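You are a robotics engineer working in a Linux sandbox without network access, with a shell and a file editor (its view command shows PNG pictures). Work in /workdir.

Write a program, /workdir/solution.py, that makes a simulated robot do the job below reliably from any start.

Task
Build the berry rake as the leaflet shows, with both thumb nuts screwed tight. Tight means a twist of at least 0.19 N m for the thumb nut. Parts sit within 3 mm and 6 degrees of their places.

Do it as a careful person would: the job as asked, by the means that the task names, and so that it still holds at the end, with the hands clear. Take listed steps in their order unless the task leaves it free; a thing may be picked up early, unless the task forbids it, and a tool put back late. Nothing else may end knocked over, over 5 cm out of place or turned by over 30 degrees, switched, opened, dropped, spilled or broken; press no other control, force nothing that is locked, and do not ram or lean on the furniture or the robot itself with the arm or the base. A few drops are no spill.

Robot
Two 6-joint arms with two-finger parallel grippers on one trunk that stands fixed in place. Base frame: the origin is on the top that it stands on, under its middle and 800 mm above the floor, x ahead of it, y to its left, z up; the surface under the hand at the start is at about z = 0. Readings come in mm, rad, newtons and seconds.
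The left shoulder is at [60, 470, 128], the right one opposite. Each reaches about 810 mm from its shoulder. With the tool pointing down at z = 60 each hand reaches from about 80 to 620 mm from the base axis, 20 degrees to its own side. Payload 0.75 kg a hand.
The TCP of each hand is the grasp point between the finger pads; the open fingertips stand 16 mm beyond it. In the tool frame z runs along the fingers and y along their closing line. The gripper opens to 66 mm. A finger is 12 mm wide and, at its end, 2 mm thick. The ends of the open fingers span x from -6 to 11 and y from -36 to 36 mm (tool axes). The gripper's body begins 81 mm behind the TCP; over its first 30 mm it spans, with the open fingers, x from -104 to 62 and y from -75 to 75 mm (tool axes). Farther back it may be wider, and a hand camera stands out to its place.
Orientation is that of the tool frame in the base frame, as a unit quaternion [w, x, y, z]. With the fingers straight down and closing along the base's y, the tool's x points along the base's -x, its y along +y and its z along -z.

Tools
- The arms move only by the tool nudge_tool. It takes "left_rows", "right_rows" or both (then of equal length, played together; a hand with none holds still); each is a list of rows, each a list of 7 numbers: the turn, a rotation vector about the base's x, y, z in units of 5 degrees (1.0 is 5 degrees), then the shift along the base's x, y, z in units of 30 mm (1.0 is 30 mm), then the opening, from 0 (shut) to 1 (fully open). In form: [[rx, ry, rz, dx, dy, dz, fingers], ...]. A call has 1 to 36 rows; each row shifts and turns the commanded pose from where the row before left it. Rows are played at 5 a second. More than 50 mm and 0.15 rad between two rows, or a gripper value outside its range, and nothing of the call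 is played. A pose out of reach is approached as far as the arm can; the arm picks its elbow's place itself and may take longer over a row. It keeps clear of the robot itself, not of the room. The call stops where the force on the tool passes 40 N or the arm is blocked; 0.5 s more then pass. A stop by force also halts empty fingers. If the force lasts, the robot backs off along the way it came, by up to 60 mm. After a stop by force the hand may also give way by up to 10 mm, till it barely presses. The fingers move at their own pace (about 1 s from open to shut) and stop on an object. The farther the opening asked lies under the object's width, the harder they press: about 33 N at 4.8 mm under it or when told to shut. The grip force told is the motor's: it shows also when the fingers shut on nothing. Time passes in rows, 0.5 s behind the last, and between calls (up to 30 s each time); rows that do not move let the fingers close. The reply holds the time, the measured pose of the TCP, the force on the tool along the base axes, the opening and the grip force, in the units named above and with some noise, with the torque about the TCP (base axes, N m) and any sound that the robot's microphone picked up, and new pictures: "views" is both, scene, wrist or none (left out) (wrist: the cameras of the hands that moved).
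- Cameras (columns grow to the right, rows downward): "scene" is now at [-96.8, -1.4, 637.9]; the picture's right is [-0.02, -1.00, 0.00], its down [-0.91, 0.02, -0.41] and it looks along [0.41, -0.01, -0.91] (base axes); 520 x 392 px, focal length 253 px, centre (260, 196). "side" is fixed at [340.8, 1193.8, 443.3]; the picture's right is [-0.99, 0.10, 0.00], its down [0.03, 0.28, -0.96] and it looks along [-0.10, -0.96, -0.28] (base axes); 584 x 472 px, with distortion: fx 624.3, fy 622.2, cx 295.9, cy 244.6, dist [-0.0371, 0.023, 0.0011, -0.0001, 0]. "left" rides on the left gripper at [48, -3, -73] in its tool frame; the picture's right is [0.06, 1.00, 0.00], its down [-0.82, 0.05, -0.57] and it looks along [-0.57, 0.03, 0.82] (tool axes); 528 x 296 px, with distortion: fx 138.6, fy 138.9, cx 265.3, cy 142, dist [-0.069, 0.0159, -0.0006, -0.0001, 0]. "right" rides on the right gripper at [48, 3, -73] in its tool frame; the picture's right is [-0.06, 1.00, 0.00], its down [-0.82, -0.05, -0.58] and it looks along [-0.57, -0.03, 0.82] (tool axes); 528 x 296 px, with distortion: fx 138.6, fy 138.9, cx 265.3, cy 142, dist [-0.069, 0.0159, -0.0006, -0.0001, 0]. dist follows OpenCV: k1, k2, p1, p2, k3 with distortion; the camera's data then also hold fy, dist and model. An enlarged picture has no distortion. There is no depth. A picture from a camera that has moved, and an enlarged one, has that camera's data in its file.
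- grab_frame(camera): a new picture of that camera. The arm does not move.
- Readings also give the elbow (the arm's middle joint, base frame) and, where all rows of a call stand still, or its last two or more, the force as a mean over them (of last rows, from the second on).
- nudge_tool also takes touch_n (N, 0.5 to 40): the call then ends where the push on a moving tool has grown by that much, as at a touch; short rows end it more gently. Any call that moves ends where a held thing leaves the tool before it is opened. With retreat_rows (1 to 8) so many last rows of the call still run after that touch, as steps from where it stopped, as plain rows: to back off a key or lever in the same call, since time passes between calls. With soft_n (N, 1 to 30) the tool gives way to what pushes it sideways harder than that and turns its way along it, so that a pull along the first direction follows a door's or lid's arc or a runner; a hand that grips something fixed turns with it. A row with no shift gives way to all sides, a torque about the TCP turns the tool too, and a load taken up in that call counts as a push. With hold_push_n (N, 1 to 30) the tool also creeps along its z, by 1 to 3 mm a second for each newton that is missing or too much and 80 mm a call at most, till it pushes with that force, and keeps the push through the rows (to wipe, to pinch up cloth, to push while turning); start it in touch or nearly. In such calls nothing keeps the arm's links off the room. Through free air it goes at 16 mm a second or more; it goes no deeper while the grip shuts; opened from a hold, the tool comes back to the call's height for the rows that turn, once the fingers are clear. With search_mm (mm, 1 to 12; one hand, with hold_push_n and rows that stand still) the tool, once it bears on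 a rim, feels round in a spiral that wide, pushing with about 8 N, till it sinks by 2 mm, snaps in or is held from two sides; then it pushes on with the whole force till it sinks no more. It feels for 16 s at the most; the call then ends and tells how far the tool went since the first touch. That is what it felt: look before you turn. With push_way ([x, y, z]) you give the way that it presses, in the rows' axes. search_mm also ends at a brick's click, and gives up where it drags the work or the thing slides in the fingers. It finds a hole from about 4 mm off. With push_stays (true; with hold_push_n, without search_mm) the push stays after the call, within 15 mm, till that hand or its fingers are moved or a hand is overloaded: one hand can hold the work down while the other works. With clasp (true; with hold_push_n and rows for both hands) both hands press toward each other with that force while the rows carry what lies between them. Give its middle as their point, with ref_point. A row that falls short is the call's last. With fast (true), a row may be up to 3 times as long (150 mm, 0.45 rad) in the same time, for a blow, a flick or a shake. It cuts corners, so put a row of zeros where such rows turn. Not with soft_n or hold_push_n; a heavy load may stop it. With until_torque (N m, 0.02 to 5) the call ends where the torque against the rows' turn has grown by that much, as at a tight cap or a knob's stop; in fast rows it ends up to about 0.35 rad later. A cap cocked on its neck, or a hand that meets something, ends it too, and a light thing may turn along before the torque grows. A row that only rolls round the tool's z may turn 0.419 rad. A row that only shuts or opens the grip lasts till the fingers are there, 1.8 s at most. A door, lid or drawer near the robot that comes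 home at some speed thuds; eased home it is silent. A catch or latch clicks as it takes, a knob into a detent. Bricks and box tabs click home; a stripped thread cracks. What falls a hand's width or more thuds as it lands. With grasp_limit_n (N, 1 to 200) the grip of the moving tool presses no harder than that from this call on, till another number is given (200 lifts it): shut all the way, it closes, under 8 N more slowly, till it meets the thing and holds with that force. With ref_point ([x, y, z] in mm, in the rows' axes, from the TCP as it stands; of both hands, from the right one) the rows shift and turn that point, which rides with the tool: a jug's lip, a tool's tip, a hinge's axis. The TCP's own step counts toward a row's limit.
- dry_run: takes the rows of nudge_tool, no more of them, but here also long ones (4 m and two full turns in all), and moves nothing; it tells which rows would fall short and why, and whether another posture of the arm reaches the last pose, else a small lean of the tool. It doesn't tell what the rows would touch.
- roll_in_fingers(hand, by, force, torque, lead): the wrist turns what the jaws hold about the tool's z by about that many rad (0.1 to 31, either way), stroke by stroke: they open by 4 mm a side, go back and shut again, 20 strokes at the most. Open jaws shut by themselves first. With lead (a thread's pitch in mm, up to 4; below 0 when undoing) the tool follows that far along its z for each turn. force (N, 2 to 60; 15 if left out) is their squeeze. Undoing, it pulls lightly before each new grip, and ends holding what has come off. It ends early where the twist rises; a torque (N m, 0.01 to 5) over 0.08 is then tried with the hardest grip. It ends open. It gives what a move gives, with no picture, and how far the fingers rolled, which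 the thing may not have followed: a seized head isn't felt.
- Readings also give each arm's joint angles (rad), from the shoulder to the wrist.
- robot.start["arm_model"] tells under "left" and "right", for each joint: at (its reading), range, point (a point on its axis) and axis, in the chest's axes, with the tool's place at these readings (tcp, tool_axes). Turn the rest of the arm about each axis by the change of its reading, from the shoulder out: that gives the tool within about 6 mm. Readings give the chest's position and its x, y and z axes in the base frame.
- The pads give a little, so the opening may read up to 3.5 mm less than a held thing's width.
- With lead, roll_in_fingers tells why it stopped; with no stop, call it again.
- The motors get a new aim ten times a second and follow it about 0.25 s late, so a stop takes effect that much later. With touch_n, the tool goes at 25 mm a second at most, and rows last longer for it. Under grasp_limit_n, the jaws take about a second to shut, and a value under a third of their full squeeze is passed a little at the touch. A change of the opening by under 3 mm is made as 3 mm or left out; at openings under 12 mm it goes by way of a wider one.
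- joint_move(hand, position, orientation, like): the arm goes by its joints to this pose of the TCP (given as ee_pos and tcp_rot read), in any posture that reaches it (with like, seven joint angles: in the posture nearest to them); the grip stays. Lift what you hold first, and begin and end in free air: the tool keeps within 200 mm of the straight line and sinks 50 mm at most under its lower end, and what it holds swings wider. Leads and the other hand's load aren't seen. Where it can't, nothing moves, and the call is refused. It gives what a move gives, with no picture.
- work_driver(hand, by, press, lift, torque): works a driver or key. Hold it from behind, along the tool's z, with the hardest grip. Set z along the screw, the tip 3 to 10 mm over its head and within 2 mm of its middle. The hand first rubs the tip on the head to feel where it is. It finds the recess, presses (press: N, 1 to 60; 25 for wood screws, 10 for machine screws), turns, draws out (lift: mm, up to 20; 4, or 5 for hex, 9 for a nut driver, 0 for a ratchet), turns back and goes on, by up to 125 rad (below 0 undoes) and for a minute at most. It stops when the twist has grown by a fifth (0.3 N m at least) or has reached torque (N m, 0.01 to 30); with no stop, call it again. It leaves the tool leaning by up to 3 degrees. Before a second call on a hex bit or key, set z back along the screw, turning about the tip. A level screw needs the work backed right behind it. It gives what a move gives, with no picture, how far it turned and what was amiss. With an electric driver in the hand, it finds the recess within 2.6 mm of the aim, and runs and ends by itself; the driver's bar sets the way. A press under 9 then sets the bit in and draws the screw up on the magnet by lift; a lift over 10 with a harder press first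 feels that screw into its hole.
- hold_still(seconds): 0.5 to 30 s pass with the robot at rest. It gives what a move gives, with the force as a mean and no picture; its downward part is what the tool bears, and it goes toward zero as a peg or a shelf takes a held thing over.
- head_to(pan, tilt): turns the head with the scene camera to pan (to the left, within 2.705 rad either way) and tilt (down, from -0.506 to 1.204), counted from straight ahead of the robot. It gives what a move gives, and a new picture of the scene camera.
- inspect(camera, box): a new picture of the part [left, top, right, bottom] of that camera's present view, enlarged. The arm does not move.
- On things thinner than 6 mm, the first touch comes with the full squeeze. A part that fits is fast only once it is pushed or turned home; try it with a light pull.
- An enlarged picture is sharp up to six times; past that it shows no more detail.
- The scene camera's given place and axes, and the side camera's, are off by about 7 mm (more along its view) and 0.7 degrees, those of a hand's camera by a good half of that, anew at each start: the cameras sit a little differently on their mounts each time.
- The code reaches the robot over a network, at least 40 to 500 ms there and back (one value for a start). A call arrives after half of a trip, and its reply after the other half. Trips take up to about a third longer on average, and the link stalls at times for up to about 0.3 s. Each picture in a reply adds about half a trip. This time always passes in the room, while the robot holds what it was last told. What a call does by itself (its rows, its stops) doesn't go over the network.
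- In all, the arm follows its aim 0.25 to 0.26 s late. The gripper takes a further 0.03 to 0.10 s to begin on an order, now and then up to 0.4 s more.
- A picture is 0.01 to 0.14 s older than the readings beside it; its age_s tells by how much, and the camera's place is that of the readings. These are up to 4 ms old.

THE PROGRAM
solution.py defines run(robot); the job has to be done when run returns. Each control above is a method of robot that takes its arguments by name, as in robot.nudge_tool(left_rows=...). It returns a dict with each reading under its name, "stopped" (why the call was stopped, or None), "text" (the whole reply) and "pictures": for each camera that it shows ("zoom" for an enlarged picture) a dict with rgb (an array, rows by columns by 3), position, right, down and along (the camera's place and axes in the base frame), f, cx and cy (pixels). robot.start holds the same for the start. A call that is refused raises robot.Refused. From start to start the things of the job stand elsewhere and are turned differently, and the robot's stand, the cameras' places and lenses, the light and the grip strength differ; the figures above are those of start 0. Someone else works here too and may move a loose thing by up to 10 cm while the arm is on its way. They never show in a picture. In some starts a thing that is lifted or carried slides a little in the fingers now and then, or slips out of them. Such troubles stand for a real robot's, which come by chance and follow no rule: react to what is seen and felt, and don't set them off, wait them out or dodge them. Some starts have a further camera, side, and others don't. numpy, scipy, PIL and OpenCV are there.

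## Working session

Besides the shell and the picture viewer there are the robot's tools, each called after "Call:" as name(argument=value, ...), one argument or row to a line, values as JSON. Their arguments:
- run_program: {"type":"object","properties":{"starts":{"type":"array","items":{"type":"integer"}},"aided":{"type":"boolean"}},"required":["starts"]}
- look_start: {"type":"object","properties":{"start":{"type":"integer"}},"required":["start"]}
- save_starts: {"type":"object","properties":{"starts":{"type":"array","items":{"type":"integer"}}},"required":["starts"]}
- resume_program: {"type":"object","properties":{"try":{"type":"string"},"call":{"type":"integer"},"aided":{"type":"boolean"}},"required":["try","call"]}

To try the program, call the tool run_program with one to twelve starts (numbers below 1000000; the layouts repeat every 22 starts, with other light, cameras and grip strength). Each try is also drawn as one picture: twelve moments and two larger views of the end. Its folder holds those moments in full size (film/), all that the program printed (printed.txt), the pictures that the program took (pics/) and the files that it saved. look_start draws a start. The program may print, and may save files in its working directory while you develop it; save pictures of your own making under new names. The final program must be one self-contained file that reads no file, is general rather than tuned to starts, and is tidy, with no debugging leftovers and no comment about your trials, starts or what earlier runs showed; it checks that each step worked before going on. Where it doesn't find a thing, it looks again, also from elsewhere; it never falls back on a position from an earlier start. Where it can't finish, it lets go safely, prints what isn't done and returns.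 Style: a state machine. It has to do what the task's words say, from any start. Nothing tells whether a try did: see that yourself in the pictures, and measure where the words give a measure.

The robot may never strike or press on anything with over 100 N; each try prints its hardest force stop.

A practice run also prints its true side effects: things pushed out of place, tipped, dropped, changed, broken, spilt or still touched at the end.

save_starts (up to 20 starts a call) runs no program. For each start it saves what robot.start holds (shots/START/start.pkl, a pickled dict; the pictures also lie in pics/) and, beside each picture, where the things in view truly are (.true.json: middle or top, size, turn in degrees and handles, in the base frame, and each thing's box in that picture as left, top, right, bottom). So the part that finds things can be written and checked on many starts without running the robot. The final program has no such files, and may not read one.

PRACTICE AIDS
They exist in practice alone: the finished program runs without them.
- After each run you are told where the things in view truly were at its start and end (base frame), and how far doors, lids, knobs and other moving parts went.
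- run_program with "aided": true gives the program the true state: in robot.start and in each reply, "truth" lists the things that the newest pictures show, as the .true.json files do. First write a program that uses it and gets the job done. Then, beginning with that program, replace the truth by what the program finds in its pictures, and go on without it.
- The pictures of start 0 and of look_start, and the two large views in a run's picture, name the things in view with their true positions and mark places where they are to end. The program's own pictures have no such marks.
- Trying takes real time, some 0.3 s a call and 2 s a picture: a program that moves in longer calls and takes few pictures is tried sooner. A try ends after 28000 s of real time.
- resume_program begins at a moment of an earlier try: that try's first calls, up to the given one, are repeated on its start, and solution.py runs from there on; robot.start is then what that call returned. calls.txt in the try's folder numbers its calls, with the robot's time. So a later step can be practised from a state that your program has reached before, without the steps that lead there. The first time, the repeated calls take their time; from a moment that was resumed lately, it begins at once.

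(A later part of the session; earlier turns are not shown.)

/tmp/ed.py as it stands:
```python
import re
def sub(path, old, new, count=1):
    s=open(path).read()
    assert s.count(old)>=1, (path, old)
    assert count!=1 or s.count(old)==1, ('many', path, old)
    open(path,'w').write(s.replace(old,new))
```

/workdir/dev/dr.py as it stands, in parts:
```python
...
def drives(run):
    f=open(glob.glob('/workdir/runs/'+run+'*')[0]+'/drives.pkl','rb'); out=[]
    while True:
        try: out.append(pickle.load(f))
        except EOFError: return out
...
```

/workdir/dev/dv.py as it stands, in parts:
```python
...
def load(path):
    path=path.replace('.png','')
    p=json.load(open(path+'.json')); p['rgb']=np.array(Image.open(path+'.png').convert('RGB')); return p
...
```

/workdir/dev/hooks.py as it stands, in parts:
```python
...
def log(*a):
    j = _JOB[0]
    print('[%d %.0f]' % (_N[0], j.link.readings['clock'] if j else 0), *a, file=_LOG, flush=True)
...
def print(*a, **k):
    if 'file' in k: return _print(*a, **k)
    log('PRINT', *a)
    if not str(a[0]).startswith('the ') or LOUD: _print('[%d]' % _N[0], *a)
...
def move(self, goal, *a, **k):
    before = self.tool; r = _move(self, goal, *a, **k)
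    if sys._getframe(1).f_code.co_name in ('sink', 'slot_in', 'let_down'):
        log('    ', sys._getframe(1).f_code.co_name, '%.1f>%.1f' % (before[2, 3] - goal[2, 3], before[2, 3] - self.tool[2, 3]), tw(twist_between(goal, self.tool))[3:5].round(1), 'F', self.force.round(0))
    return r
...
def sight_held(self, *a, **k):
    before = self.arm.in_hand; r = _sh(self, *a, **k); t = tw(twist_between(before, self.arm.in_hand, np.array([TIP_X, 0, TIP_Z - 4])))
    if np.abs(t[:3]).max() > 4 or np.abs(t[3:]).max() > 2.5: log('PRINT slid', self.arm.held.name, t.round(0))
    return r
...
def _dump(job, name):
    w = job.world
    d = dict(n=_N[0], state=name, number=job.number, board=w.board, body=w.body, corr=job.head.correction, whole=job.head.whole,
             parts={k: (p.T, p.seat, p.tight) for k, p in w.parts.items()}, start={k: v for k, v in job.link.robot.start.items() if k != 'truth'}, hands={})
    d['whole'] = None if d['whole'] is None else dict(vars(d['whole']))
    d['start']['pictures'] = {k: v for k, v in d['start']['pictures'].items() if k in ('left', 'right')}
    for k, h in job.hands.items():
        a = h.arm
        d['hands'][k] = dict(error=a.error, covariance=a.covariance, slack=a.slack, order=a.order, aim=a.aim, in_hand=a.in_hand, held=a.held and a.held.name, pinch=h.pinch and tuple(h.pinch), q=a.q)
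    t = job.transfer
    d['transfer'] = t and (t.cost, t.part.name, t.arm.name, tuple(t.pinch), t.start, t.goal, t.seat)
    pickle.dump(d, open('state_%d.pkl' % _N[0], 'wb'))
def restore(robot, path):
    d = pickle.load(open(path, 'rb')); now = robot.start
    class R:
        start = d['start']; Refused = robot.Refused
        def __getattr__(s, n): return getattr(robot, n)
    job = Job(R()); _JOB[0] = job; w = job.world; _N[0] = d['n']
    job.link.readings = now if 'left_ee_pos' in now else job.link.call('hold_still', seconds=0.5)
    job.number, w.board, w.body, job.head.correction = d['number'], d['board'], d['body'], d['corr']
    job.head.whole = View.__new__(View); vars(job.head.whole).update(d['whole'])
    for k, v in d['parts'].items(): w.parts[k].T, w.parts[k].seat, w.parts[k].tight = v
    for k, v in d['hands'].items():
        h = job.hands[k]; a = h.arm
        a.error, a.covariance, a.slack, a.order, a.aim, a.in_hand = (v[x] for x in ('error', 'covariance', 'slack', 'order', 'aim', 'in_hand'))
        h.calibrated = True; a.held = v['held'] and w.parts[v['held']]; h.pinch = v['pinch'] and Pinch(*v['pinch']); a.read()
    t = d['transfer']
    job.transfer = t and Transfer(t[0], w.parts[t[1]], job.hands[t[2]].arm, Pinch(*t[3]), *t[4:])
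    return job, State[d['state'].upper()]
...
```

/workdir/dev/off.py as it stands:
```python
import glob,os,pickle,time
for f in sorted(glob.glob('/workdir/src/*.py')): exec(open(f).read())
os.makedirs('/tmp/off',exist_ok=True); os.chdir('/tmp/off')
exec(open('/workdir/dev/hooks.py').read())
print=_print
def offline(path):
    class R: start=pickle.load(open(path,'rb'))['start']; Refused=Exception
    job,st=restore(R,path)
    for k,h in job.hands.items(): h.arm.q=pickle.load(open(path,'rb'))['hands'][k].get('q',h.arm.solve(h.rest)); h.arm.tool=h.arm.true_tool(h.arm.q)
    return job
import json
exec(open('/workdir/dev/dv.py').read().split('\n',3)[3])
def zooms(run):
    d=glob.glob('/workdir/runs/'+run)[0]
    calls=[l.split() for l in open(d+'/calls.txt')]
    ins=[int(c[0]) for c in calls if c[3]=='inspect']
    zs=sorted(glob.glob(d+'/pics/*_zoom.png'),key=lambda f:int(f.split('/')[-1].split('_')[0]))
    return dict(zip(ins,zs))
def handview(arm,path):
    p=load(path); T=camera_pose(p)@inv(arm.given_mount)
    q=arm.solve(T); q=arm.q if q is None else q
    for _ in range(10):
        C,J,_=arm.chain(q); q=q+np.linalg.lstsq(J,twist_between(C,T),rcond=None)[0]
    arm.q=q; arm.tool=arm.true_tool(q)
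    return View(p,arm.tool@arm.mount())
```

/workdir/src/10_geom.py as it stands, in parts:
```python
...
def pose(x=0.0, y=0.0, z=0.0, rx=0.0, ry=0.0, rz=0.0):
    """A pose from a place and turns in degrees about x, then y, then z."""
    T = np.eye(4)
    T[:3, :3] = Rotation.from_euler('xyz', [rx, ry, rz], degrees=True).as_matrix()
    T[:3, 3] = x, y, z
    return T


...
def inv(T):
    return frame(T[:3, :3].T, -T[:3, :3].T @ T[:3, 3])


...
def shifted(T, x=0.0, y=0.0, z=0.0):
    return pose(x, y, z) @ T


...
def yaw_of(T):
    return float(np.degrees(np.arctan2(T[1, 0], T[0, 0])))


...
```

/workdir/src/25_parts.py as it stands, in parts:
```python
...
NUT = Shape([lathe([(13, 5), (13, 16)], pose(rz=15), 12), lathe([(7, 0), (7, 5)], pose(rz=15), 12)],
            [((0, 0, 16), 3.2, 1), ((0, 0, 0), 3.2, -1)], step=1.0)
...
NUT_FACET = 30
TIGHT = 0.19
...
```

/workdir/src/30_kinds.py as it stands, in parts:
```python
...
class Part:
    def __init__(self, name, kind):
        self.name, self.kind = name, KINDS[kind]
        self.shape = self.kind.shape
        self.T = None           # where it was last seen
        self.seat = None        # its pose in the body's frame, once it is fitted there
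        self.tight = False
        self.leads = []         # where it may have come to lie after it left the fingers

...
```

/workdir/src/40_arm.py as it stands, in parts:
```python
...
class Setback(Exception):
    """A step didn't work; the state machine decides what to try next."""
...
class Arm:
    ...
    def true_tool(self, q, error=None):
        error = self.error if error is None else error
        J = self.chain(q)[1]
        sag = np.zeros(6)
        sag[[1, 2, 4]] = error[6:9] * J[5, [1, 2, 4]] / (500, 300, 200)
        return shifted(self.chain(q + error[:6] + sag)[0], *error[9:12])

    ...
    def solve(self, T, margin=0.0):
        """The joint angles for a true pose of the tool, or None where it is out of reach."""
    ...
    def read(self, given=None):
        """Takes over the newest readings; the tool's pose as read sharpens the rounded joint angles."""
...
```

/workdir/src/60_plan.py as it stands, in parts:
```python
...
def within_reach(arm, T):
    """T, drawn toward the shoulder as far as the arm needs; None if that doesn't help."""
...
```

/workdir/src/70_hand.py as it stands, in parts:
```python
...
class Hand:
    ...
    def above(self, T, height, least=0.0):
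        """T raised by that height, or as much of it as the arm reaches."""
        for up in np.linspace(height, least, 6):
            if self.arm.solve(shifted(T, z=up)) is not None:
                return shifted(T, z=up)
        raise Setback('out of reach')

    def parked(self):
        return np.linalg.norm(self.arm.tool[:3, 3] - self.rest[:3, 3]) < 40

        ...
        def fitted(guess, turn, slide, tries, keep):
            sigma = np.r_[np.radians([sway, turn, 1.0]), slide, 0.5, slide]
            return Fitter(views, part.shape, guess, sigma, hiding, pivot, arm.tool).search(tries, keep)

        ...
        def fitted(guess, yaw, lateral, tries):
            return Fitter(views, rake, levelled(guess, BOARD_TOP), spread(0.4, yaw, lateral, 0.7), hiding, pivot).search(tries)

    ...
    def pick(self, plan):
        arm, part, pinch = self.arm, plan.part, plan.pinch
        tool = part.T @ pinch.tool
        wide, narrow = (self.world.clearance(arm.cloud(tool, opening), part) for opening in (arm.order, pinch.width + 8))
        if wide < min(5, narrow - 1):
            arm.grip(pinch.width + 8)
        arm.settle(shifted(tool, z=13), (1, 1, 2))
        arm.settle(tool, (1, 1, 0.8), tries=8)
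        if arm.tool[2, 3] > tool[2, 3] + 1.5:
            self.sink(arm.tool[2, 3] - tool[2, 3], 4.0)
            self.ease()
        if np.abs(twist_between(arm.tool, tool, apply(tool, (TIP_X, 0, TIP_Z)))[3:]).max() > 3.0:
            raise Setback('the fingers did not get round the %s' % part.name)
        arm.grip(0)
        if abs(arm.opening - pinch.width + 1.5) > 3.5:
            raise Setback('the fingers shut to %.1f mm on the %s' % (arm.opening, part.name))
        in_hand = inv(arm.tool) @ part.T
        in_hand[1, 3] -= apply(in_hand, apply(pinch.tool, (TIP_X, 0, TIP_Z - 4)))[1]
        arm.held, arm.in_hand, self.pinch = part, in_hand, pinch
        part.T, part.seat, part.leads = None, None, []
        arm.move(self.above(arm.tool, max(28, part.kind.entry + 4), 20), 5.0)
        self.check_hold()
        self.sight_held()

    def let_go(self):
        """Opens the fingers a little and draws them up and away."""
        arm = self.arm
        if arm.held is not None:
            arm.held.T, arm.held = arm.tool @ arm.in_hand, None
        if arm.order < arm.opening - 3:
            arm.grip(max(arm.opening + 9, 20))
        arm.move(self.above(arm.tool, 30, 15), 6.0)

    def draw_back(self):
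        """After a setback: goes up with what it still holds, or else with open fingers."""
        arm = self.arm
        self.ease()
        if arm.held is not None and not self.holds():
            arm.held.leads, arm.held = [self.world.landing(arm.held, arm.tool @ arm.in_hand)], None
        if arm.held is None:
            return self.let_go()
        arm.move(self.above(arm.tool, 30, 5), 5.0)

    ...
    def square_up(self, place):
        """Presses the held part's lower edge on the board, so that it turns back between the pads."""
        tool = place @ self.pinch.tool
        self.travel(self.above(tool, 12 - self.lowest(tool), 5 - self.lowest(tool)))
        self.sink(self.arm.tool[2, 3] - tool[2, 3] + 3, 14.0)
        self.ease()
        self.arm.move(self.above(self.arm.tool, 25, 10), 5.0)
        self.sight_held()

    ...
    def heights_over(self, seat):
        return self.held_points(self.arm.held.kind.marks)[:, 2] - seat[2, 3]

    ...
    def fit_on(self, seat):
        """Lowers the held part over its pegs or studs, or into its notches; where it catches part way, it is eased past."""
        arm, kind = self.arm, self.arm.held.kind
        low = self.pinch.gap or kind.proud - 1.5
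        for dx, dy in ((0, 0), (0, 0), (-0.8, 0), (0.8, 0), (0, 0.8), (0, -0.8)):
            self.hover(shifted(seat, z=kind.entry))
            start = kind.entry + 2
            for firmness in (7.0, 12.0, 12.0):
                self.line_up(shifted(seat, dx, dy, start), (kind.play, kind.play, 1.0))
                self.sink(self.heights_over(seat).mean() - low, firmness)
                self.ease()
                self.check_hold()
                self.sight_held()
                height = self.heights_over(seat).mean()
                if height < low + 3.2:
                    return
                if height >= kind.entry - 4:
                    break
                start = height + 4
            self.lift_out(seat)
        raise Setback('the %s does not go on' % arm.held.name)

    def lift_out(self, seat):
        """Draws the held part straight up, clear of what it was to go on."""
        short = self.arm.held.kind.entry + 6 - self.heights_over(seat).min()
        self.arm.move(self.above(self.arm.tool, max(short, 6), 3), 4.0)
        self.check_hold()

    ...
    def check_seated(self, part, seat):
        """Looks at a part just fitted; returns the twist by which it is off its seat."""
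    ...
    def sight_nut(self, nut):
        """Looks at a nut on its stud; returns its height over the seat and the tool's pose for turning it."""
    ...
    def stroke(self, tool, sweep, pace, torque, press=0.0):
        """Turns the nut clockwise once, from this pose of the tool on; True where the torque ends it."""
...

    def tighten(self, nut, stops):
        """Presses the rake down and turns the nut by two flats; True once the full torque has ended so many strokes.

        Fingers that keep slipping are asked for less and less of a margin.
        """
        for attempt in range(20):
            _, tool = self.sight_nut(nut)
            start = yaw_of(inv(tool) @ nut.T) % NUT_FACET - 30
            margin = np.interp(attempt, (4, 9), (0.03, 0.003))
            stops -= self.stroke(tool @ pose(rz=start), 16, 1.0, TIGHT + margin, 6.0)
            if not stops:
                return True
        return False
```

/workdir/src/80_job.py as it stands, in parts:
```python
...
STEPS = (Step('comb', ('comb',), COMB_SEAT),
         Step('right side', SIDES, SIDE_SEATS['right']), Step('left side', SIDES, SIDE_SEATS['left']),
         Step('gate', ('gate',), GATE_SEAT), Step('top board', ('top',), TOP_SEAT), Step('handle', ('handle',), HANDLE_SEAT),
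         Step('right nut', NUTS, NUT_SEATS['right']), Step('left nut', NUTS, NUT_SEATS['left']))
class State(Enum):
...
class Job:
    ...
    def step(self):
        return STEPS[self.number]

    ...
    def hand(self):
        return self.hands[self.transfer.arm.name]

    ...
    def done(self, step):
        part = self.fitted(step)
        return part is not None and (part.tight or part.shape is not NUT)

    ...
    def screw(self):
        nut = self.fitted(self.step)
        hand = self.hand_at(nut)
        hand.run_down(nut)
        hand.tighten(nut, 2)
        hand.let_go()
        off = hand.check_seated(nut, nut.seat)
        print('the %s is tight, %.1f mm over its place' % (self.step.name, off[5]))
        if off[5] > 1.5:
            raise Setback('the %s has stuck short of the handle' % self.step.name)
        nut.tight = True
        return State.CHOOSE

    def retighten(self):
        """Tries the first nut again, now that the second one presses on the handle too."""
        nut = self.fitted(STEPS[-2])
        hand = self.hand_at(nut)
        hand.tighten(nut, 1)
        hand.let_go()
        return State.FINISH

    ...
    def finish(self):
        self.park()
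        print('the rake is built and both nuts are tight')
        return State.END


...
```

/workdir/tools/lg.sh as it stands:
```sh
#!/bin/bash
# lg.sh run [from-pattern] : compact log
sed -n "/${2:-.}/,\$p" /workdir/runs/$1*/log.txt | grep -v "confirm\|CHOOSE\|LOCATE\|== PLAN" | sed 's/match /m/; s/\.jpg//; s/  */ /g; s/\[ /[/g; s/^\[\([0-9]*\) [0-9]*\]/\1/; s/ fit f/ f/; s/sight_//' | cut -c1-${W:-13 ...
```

```bash
cd /workdir; W=150 tools/lg.sh 027_start71 "^.123 " | head -42 | cut -c1-100; echo ...; W=150 tools/lg.sh 027_start71 "^.434 " | grep -v " sink \|body\|_rake" | awk '/== PICK near/{exit} {print}' | tail -22; cat tools/mt.py
```

```text
123 settle True 3 [[-0.1, 0.2, -0.8], [-0.1, 0.2, -0.7]]
124 sink 3.0>1.8 [-0.8 -0.5] F [-2. 5. 1.]
125 sink 3.0>1.5 [0.4 -0.1] F [-0. 1. 2.]
126 sink 3.0>3.8 [0.2 0.2] F [0. -3. 2.]
127 sink 3.0>2.3 [0.6 0.6] F [-2. 2. 1.]
128 sink 3.0>2.4 [0.3 0.1] F [0. -1. 2.]
129 sink 3.0>3.4 [-0.2 0.2] F [1. -0. 1.]
130 sink 3.0>0.9 [0.2 0.4] F [-4. 12. 2.]
131 sink 3.0>0.0 [0.9 -1.6] F [-5. 11. 3.]
132 sink 3.0>0.2 [0.9 -1.9] F [2. -1. 6.]
133 sink 3.0>0.3 [1. -1.7] F [6. -8. 6.]
134 relax ease push [-3.7 4.8 -10.5] moved [-0.2 -0.2 -0.3] F [0. 1. -0.]
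135 f039_held m0.54 n 168 [-0.01 -0.22 -0.39 -0.11 0.72 0.33]
147 settle True 12 [[-0.3, 0.4, 0.4], [-0.1, 0.4, -0.2]]
148 sink 3.0>-0.2 [0.3 -1. ] F [1. -3. 1.]
149 sink 3.0>0.2 [-0.1 -0.8] F [-1. 4. 0.]
150 sink 3.0>0.8 [-0.7 -0.6] F [-3. 6. 1.]
151 sink 3.0>2.6 [-0.6 0.1] F [-2. 4. 2.]
152 sink 3.0>-0.1 [-0.2 -0.5] F [-0. -1. 4.]
153 sink 3.0>0.5 [0.4 -0.8] F [1. -3. 7.]
154 sink 3.0>0.0 [0.2 -0.4] F [-4. 7. 4.]
155 sink 3.0>0.1 [0.8 -0.9] F [-6. 11. 6.]
156 relax ease push [-1.3 2.9 -11.4] moved [-0.5 -0. 0.2] F [1. -2. -1.]
157 f040_held m0.51 n 180 [-0.1 0.03 -0.21 0.02 -0.11 -0.04]
160 settle True 3 [[-0.4, 0.2, -0.4], [-0.3, 0.2, -0.9]]
161 sink 3.0>-0.3 [0.5 -1. ] F [1. -2. 2.]
162 sink 3.0>3.0 [0.3 0.1] F [0. -2. 2.]
163 sink 3.0>0.9 [0.4 0.1] F [-4. 7. 2.]
164 sink 3.0>0.1 [0.8 -1.1] F [-2. 4. 3.]
165 sink 3.0>0.0 [0.8 -1.1] F [0. -2. 5.]
166 sink 3.0>-0.0 [0.7 -1. ] F [-1. 3. 5.]
167 relax ease push [-2.3 2.9 -10.2] moved [0. 0.1 -0.1] F [-0. 0. -1.]
168 f041_held m0.53 n 177 [-0.11 -0.02 -0.13 -0.05 -0.14 -0.02]
174 f042_held m0.51 n 410 [-0.18 0.13 0.01 0.12 -0.73 -0.29]
175 f043_rake m0.51 n 791 [0.22 -0.03 -0.63 -0.01 -1.08 0.38]
175 body [321.9 -157.1 13.3] yaw -0.8 tilt 0.2
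179 f044_held m0.53 n 410 [0.04 -0. 0.04 0. 0.07 0.01]
180 f045_rake m0.48 n 595 [0.26 -0.06 0.12 0.04 -0.17 0.24]
180 f046_rake m0.48 n 595 [0.26 -0.06 0. -0.04 -0.18 0.24]
180 body [322. -157.1 13.2] yaw -0.7 tilt 0.2
182 settle True 2 [[0.0, 0.4, -0.2], [-0.2, 0.4, -0.2]]
183 sink 3.0>1.4 [0.2 -0.8] F [0. -3. 1.]
...
645 settle True 6 [[0.1, -0.0, -0.1], [0.4, -0.1, 0.4]]
653 relax ease push [-2.4 3.7 -11.6] moved [0.2 0.7 0.3] F [0. -0. -1.]
654 f114_held m0.50 n 172 [0.1 0.03 0.13 0.02 0.23 -0.01]
661 settle True 7 [[-0.2, -0.0, -0.9], [-0.4, -0.0, -0.8]]
668 relax ease push [-3. 4.1 -13.3] moved [-0.4 0.2 0.1] F [-2. 4. -1.]
669 f115_held m0.52 n 170 [-0.17 0.03 0.27 0.01 0.01 0.08]
675 f116_held m0.51 n 403 [-0.04 0.12 0.1 0.03 -0.21 -0.12]
680 f118_held m0.52 n 406 [0.06 -0.01 0. -0.01 0.02 -0.07]
682 settle True 1 [[0.0, -0.3, 0.8], [-0.0, -0.3, 0.5]]
693 relax ease push [-2.7 3.9 -10.4] moved [-0. -0.1 0.2] F [0. 0. -1.]
694 f121_held m0.52 n 161 [-0.41 -0.1 -0.02 0. 0.28 0.27]
698 settle True 4 [[-0.3, -0.4, 0.8], [-0.3, -0.4, 0.5]]
704 relax ease push [-2.1 2.2 -11.8] moved [-0.1 0.4 0.5] F [-3. 6. -3.]
705 f122_held m0.50 n 169 [0.01 -0.15 -0.03 -0.03 0.13 0.13]
712 settle True 7 [[-0.5, -0.5, 0.0], [-0.4, -0.5, 0.2]]
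719 relax ease push [-2.7 2.8 -11. ] moved [0.1 -0.2 -0.3] F [2. -4. -2.]
720 f123_held m0.53 n 159 [0.09 0.15 0.25 0.04 -0.07 -0.09]
721 grip 30.4 -> 30.4 force 0
722 == VERIFY 
724 f126_part m0.62 n 182 [-0.46 1.04 -0.09 0.23 -0.66 0.93]
724 off comb [-0.5 1.02 -0.09 0.27 -0.64 0.93] []
724 PRINT the comb sits 1.2 mm and 1.1 degrees off its place
import sys,glob
from PIL import Image, ImageDraw
# mt.py run cols scale numbers...
run,cols,s=sys.argv[1],int(sys.argv[2]),float(sys.argv[3])
d=glob.glob(f'/workdir/runs/{run}*')[0]
fs=[glob.glob(f'{d}/f{int(n):03d}_*')[0] if n.isdigit() else glob.glob(f'{d}/{n}')[0] for n in sys.argv[4:]]
ims=[Image.open(f).convert('RGB') for f in fs]; ims=[i.resize((int(i.width*s),int(i.height*s)),Image.LANCZOS) for i in ims]
w=max(i.width for i in ims);h=max(i.height for i in ims)
W=Image.new('RGB',(w*cols,h*((len(ims)+cols-1)//cols)))
for k,(i,f) in enumerate(zip(ims,fs)):
    ImageDraw.Draw(i).text((3,3),f.split('/')[-1][:-4],fill=(255,0,255)); W.paste(i,(w*(k%cols),h*(k//cols)))
W.save('/tmp/o.png')
```

```bash
cd /workdir; python3 tools/mt.py 027_start71 2 0.8 39 42 43 126
```

```text
(no output)
```

View /tmp/o.png

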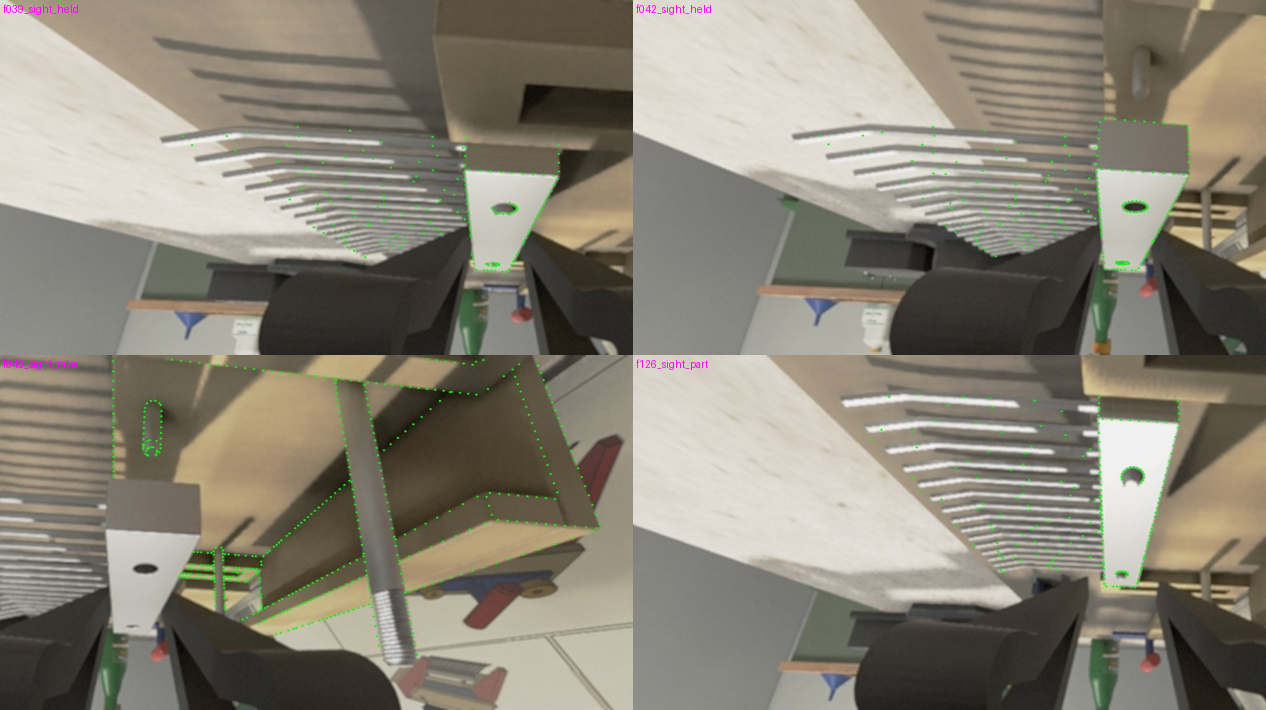

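```bash
cd /workdir; cat > /tmp/e2.py <<'EOF'
import sys; sys.path.insert(0,'/tmp')
from ed import sub
H='src/70_hand.py'; J='src/80_job.py'; K='src/30_kinds.py'
sub(H,'''    def parked(self):''','''    def rise(self, height, pace):
        """Goes straight up by that height or most of it; at the end of its reach the arm draws in as it rises."""
        arm = self.arm
        goals = [shifted(arm.tool, z=up) for up in np.linspace(height, height / 2, 4)]
        goal = next((T for T in goals if arm.solve(T) is not None), None)
        goal = within_reach(arm, goals[0]) if goal is None else goal
        if goal is not None:
            arm.move(goal, pace)

    def parked(self):''')
sub(H,"arm.move(self.above(arm.tool, max(28, part.kind.entry + 4), 20), 5.0)","self.rise(max(28, part.kind.entry + 4), 5.0)")
sub(H,"arm.move(self.above(arm.tool, 30, 15), 6.0)","self.rise(30, 6.0)")
sub(H,"arm.move(self.above(arm.tool, 30, 5), 5.0)","self.rise(30, 5.0)")
sub(H,"self.arm.move(self.above(self.arm.tool, 25, 10), 5.0)","self.rise(25, 5.0)")
sub(H,'''        short = self.arm.held.kind.entry + 6 - self.heights_over(seat).min()
        self.arm.move(self.above(self.arm.tool, max(short, 6), 3), 4.0)
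''','''        self.rise(max(self.arm.held.kind.entry + 6 - self.heights_over(seat).min(), 6), 4.0)
''')
sub(H,'''        low = self.pinch.gap or kind.proud - 1.5
''','''        low, leeway = self.pinch.gap or kind.proud - 1.5, 3.2
''')
sub(H,'''                if height < low + 3.2:
                    return
                if height >= kind.entry - 4:
                    break
                start = height + 4
''','''                if height < low + leeway:
                    return
                if height >= kind.entry - 4:
                    break
                start, leeway = height + 4, min(leeway + 0.6, 5.0)
''')
a=open(H).read()
i=a.index("    def tighten(self, nut, stops):")
a=a[:i]+'''    def tighten(self, nut, stops):
        """Presses the rake down and turns the nut by two flats; True once the full torque has ended so many strokes.

        It presses harder where the rake turns along; fingers that keep slipping press less and are asked for less of a margin.
        """
        press = 6.0
        for attempt in range(20):
            before = self.world.body
            _, tool = self.sight_nut(nut)
            if yaw_of(inv(before) @ self.world.body) < -2.5 and attempt:
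                press = min(press + 2, 10)
            elif attempt > 3:
                press = max(press - 0.7, 3)
            start = yaw_of(inv(tool) @ nut.T) % NUT_FACET - 30
            stops -= self.stroke(tool @ pose(rz=start), 16, 1.0, TIGHT + float(np.interp(attempt, (4, 9), (0.03, 0.004))), press)
            if not stops:
                return True
        return False
'''
open(H,'w').write(a)
sub(K,"        self.tight = False\n","        self.screwed = self.tight = False\n")
sub(J,"(part.tight or part.shape is not NUT)","(part.screwed or part.shape is not NUT)")
sub(J,'''        hand.tighten(nut, 2)
        hand.let_go()
        off = hand.check_seated(nut, nut.seat)
        print('the %s is tight, %.1f mm over its place' % (self.step.name, off[5]))
        if off[5] > 1.5:
            raise Setback('the %s has stuck short of the handle' % self.step.name)
        nut.tight = True
        return State.CHOOSE
''','''        nut.tight = hand.tighten(nut, 2)
        hand.let_go()
        off = hand.check_seated(nut, nut.seat)
        print('the %s is %s, %.1f mm over its place' % (self.step.name, 'tight' if nut.tight else 'down', off[5]))
        if off[5] > 2.0:
            raise Setback('the %s has stuck short of the handle' % self.step.name)
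        if not nut.tight and not self.setbacks:
            raise Setback('the fingers slip on the %s' % self.step.name)
        nut.screwed = True
        return State.CHOOSE
''')
sub(J,'''        hand.tighten(nut, 1)
''','''        nut.tight = hand.tighten(nut, 1)
''')
sub(J,'''        print('the rake is built and both nuts are tight')
''','''        unsure = [step.name for step in STEPS[-2:] if not self.fitted(step).tight]
        print('not done: the full torque on the ' + ' and the '.join(unsure) if unsure else 'the rake is built and both nuts are tight')
''')
D='dev/hooks.py'
sub(D,"(p.T, p.seat, p.tight)","(p.T, p.seat, p.screwed)")
sub(D,"w.parts[k].tight = v","w.parts[k].screwed = v; w.parts[k].tight = v[2]")
sub(D,"    if np.abs(t[:3]).max() > 4","    if sys._getframe(1).f_code.co_name in ('fit_on', 'slot_in'): log('  heights', self.heights_over(sys._getframe(1).f_locals['seat']).round(1))\n    if np.abs(t[:3]).max() > 4")
sub('tools/sm.sh',"is tight,","is \\\\(tight\\\\|down\\\\),".replace('\\\\','\\'))
sub('tools/sm.sh',"TIGHT\\2","\\2\\3")
EOF
python3 /tmp/e2.py; grep -n "def yaw_of" -A3 src/10_geom.py; grep -n "def wrap" -A3 src/10_geom.py; ./build.sh dev/hooks.py
for r in 025_start45 025_start47 025_start48 025_start50 025_start52 025_start53 025_start54 025_start55 025_start56 025_start57 025_start58 025_start59 027_start63 027_start70; do python3 - $r <<'EOF'
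import sys,re,pickle,numpy as np
r=sys.argv[1]; L=open(f'/workdir/runs/{r}/log.txt').read().split('\n')
pick=None
for l in L:
    if '== PICK' in l: pick=l
    if 'left the' in l and 'PRINT' in l: print(r, pick.split('cost')[0], '|', l[:60])
EOF
done
```

```text
71:def yaw_of(T):
72-    return float(np.degrees(np.arctan2(T[1, 0], T[0, 0])))
73-
74-
79:def wrap(angle, period=360.0):
80-    return (angle + period / 2) % period - period / 2
81-
82-
025_start47 [75 111] == PICK comb left  | [87 132] PRINT fit: the left arm was stopped: stopped in row
025_start47 [96 139] == PICK comb left  | [109 164] PRINT pick: the left arm was stopped: stopped in r
025_start50 [77 125] == PICK comb left  | [86 142] PRINT pick: the left arm was stopped: stopped in ro
025_start50 [407 600] == PICK handle right  | [416 617] PRINT pick: the right arm was stopped: stopped in 
025_start54 [151 226] == PICK near side right  | [163 250] PRINT pick: the right arm was stopped: stopped in 
027_start63 [127 175] == PICK near side right  | [145 203] PRINT fit: the right arm was stopped: stopped in r
027_start70 [75 101] == PICK comb right  | [88 122] PRINT fit: the right arm was stopped: stopped in ro
```

```bash
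cd /workdir; W=150 tools/lg.sh 027_start63 "^.127 " | head -40 | grep -v "sink\|body" | cut -c1-140; python3 - <<'EOF'
import pickle,numpy as np
np.set_printoptions(suppress=True,precision=1)
exec(open('/workdir/dev/off.py').read())
for run,st,ns in (('027_start63','state_145.pkl',range(138,147)),('027_start70','state_88.pkl',range(84,90))):
    job=offline(f'/workdir/runs/{run}/{st}')
    f=open(f'/workdir/runs/{run}/drives.pkl','rb')
    while True:
        try: d=pickle.load(f)
        except EOFError: break
        if d['n'] in ns:
            a=job.hands[d['arm']].arm
            print(run,d['n'],d['who'],d['rows'],a.true_tool(d['q0'])[:3,3],a.true_tool(d['q1'])[:3,3],a.true_tool(d['want'])[:3,3])
    print('at stop',job.hands['right'].arm.tool[:3,3])
EOF
```

```text
127 == PICK near side right cost 0.2 lean 0 yaw -90 ->[291.29 -323.04 23.17]
130 f039_part m0.64 n 170 [0.62 -2.28 0.49 1.06 0.13 0.85]
133 f040_part m0.73 n 131 [-0.27 0.92 -0.12 -0.22 -0.26 0.02]
138 settle True 5 [[-0.1, -0.2, -0.8]]
142 grip 0.0 -> 6.8 force 33
144 f041_held m0.64 n 159 [-0.91 0.12 0. -0.08 -0.67 -1.5 ]
144 == FIT 
145 STOPPED nudge_tool stopped in row 4 (right hand): the held thing left the tool; the commanded pose is now the measured one
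145 PRINT fit: the right arm was stopped: stopped in row 4 (right hand): the held thing left the tool; the commanded pose is now the measure
145 == RECOVER 
149 f042_near m0.57 n 917 [-0.07 0.02 -0.12 0.13 -0.51 -0.24]
155 == PICK near side right cost 0.2 lean 0 yaw 90 ->[291.28 -323.48 23. ]
158 f046_part m0.62 n 107 [-2.51 -0. -0.38 -0.99 -3.83 9.29]
160 f047_part m0.44 n 107 [-0.51 -0.29 -0.12 -0.49 -0.63 1.17]
170 settle False 9 [[0.6, 1.3, -0.5]]
171 grip 0.0 -> 6.8 force 33
173 f048_held m0.61 n 94 [0.34 -0.17 -0.23 -1.27 0.03 -0.72]
173 wide held 0.68 [-0.14 -0.04 0.17 -0.26 -0.36 1.1 ]
173 f049_held m0.69 n 86 [0.01 -0.03 0.06 -0.07 -0.09 0.24]
173 == FIT 
178 f050_held m0.43 n 172 [-0.06 0.79 0.91 -0.11 0.71 -2.3 ]
178 wide held 0.54 [0.16 -6.82 -0.42 -1.38 0.4 -6.21]
178 f051_held m0.60 n 165 [0.09 -2.01 -0.41 -0.3 0.22 -1.05]
178 wide held 0.65 [0.08 -1.34 -0.18 -0.55 0.17 -1.49]
178 f052_held m0.65 n 165 [0.03 0.01 0.02 -0.08 0.02 -0.17]
178 PRINT slid near side [0. 9. 0. -3. -2. 11.]
179 f053_rake m0.66 n 1169 [-0.03 0.09 4.3 7.36 -1.48 0.45]
184 f054_held m0.49 n 209 [-0.26 -2.23 0.33 -0.56 -0.11 3.17]
184 wide held 0.66 [0.58 -9.41 -0.59 0.3 0.16 -2.68]
184 f055_held m0.63 n 152 [0.13 0.01 -0. -0.18 0.05 -0.32]
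184 PRINT slid near side [-0. 12. 0. -1. -0. 0.]
185 f056_rake m0.59 n 1059 [0.19 -0.23 3.89 8.63 -2.47 0.38]
188 settle True 3 [[-0.5, 0.3, -0.8], [-0.5, 0.3, -0.9]]
192 relax ease push [0. 0. 0.] moved [0. 0. 0.] F [-2. -2. -1.]
027_start63 138 settle 1 [323.14 -21.94  82.78] [322.47 -23.25  84.  ] [322.48 -23.05  84.79]
027_start63 139 move 2 [322.47 -23.25  84.  ] [322.59 -23.05  73.46] [322.52 -23.02  71.83]
027_start63 140 settle 1 [322.59 -23.05  73.46] [322.48 -24.8   67.98] [322.58 -23.06  71.83]
027_start63 141 settle 1 [322.48 -24.8   67.98] [322.06 -23.77  72.38] [322.57 -23.1   71.82]
027_start63 143 move 6 [321.52 -22.88  72.3 ] [322.04 -22.74 100.04] [321.52 -22.88 100.3 ]
027_start63 146 move 5 [323.48 -20.31 154.55] [322.29 -22.15 189.28] [323.47 -20.31 184.55]
at stop [323.48 -20.31 154.55]
027_start70 84 settle 1 [291.64  75.96  39.71] [292.11  76.29  39.13] [291.77  77.06  39.27]
027_start70 86 move 6 [292.11  76.6   39.26] [291.29  75.66  58.87] [292.11  76.6   67.26]
027_start70 89 park 2 [292.98  79.65 145.4 ] [289.88  73.03 141.5 ] [289.08  70.45 145.4 ]
at stop [292.98  79.65 145.4 ]
```

```bash
cd /workdir && ls && wc -l src/*.py solution.py && cat build.sh
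```

```text
build.sh
dev
old
pics
runs
shots
solution.py
src
start0
tools
   196 src/10_geom.py
   281 src/20_vision.py
   127 src/25_parts.py
   150 src/30_kinds.py
   330 src/40_arm.py
   185 src/50_head.py
   154 src/60_plan.py
   488 src/70_hand.py
   310 src/80_job.py
  2377 solution.py
  4598 total
#!/bin/bash
# usage: build.sh [extra dev files]
cd /workdir; cat src/*.py "$@" > solution.py; python3 -c "import ast;ast.parse(open('solution.py').read())"
```

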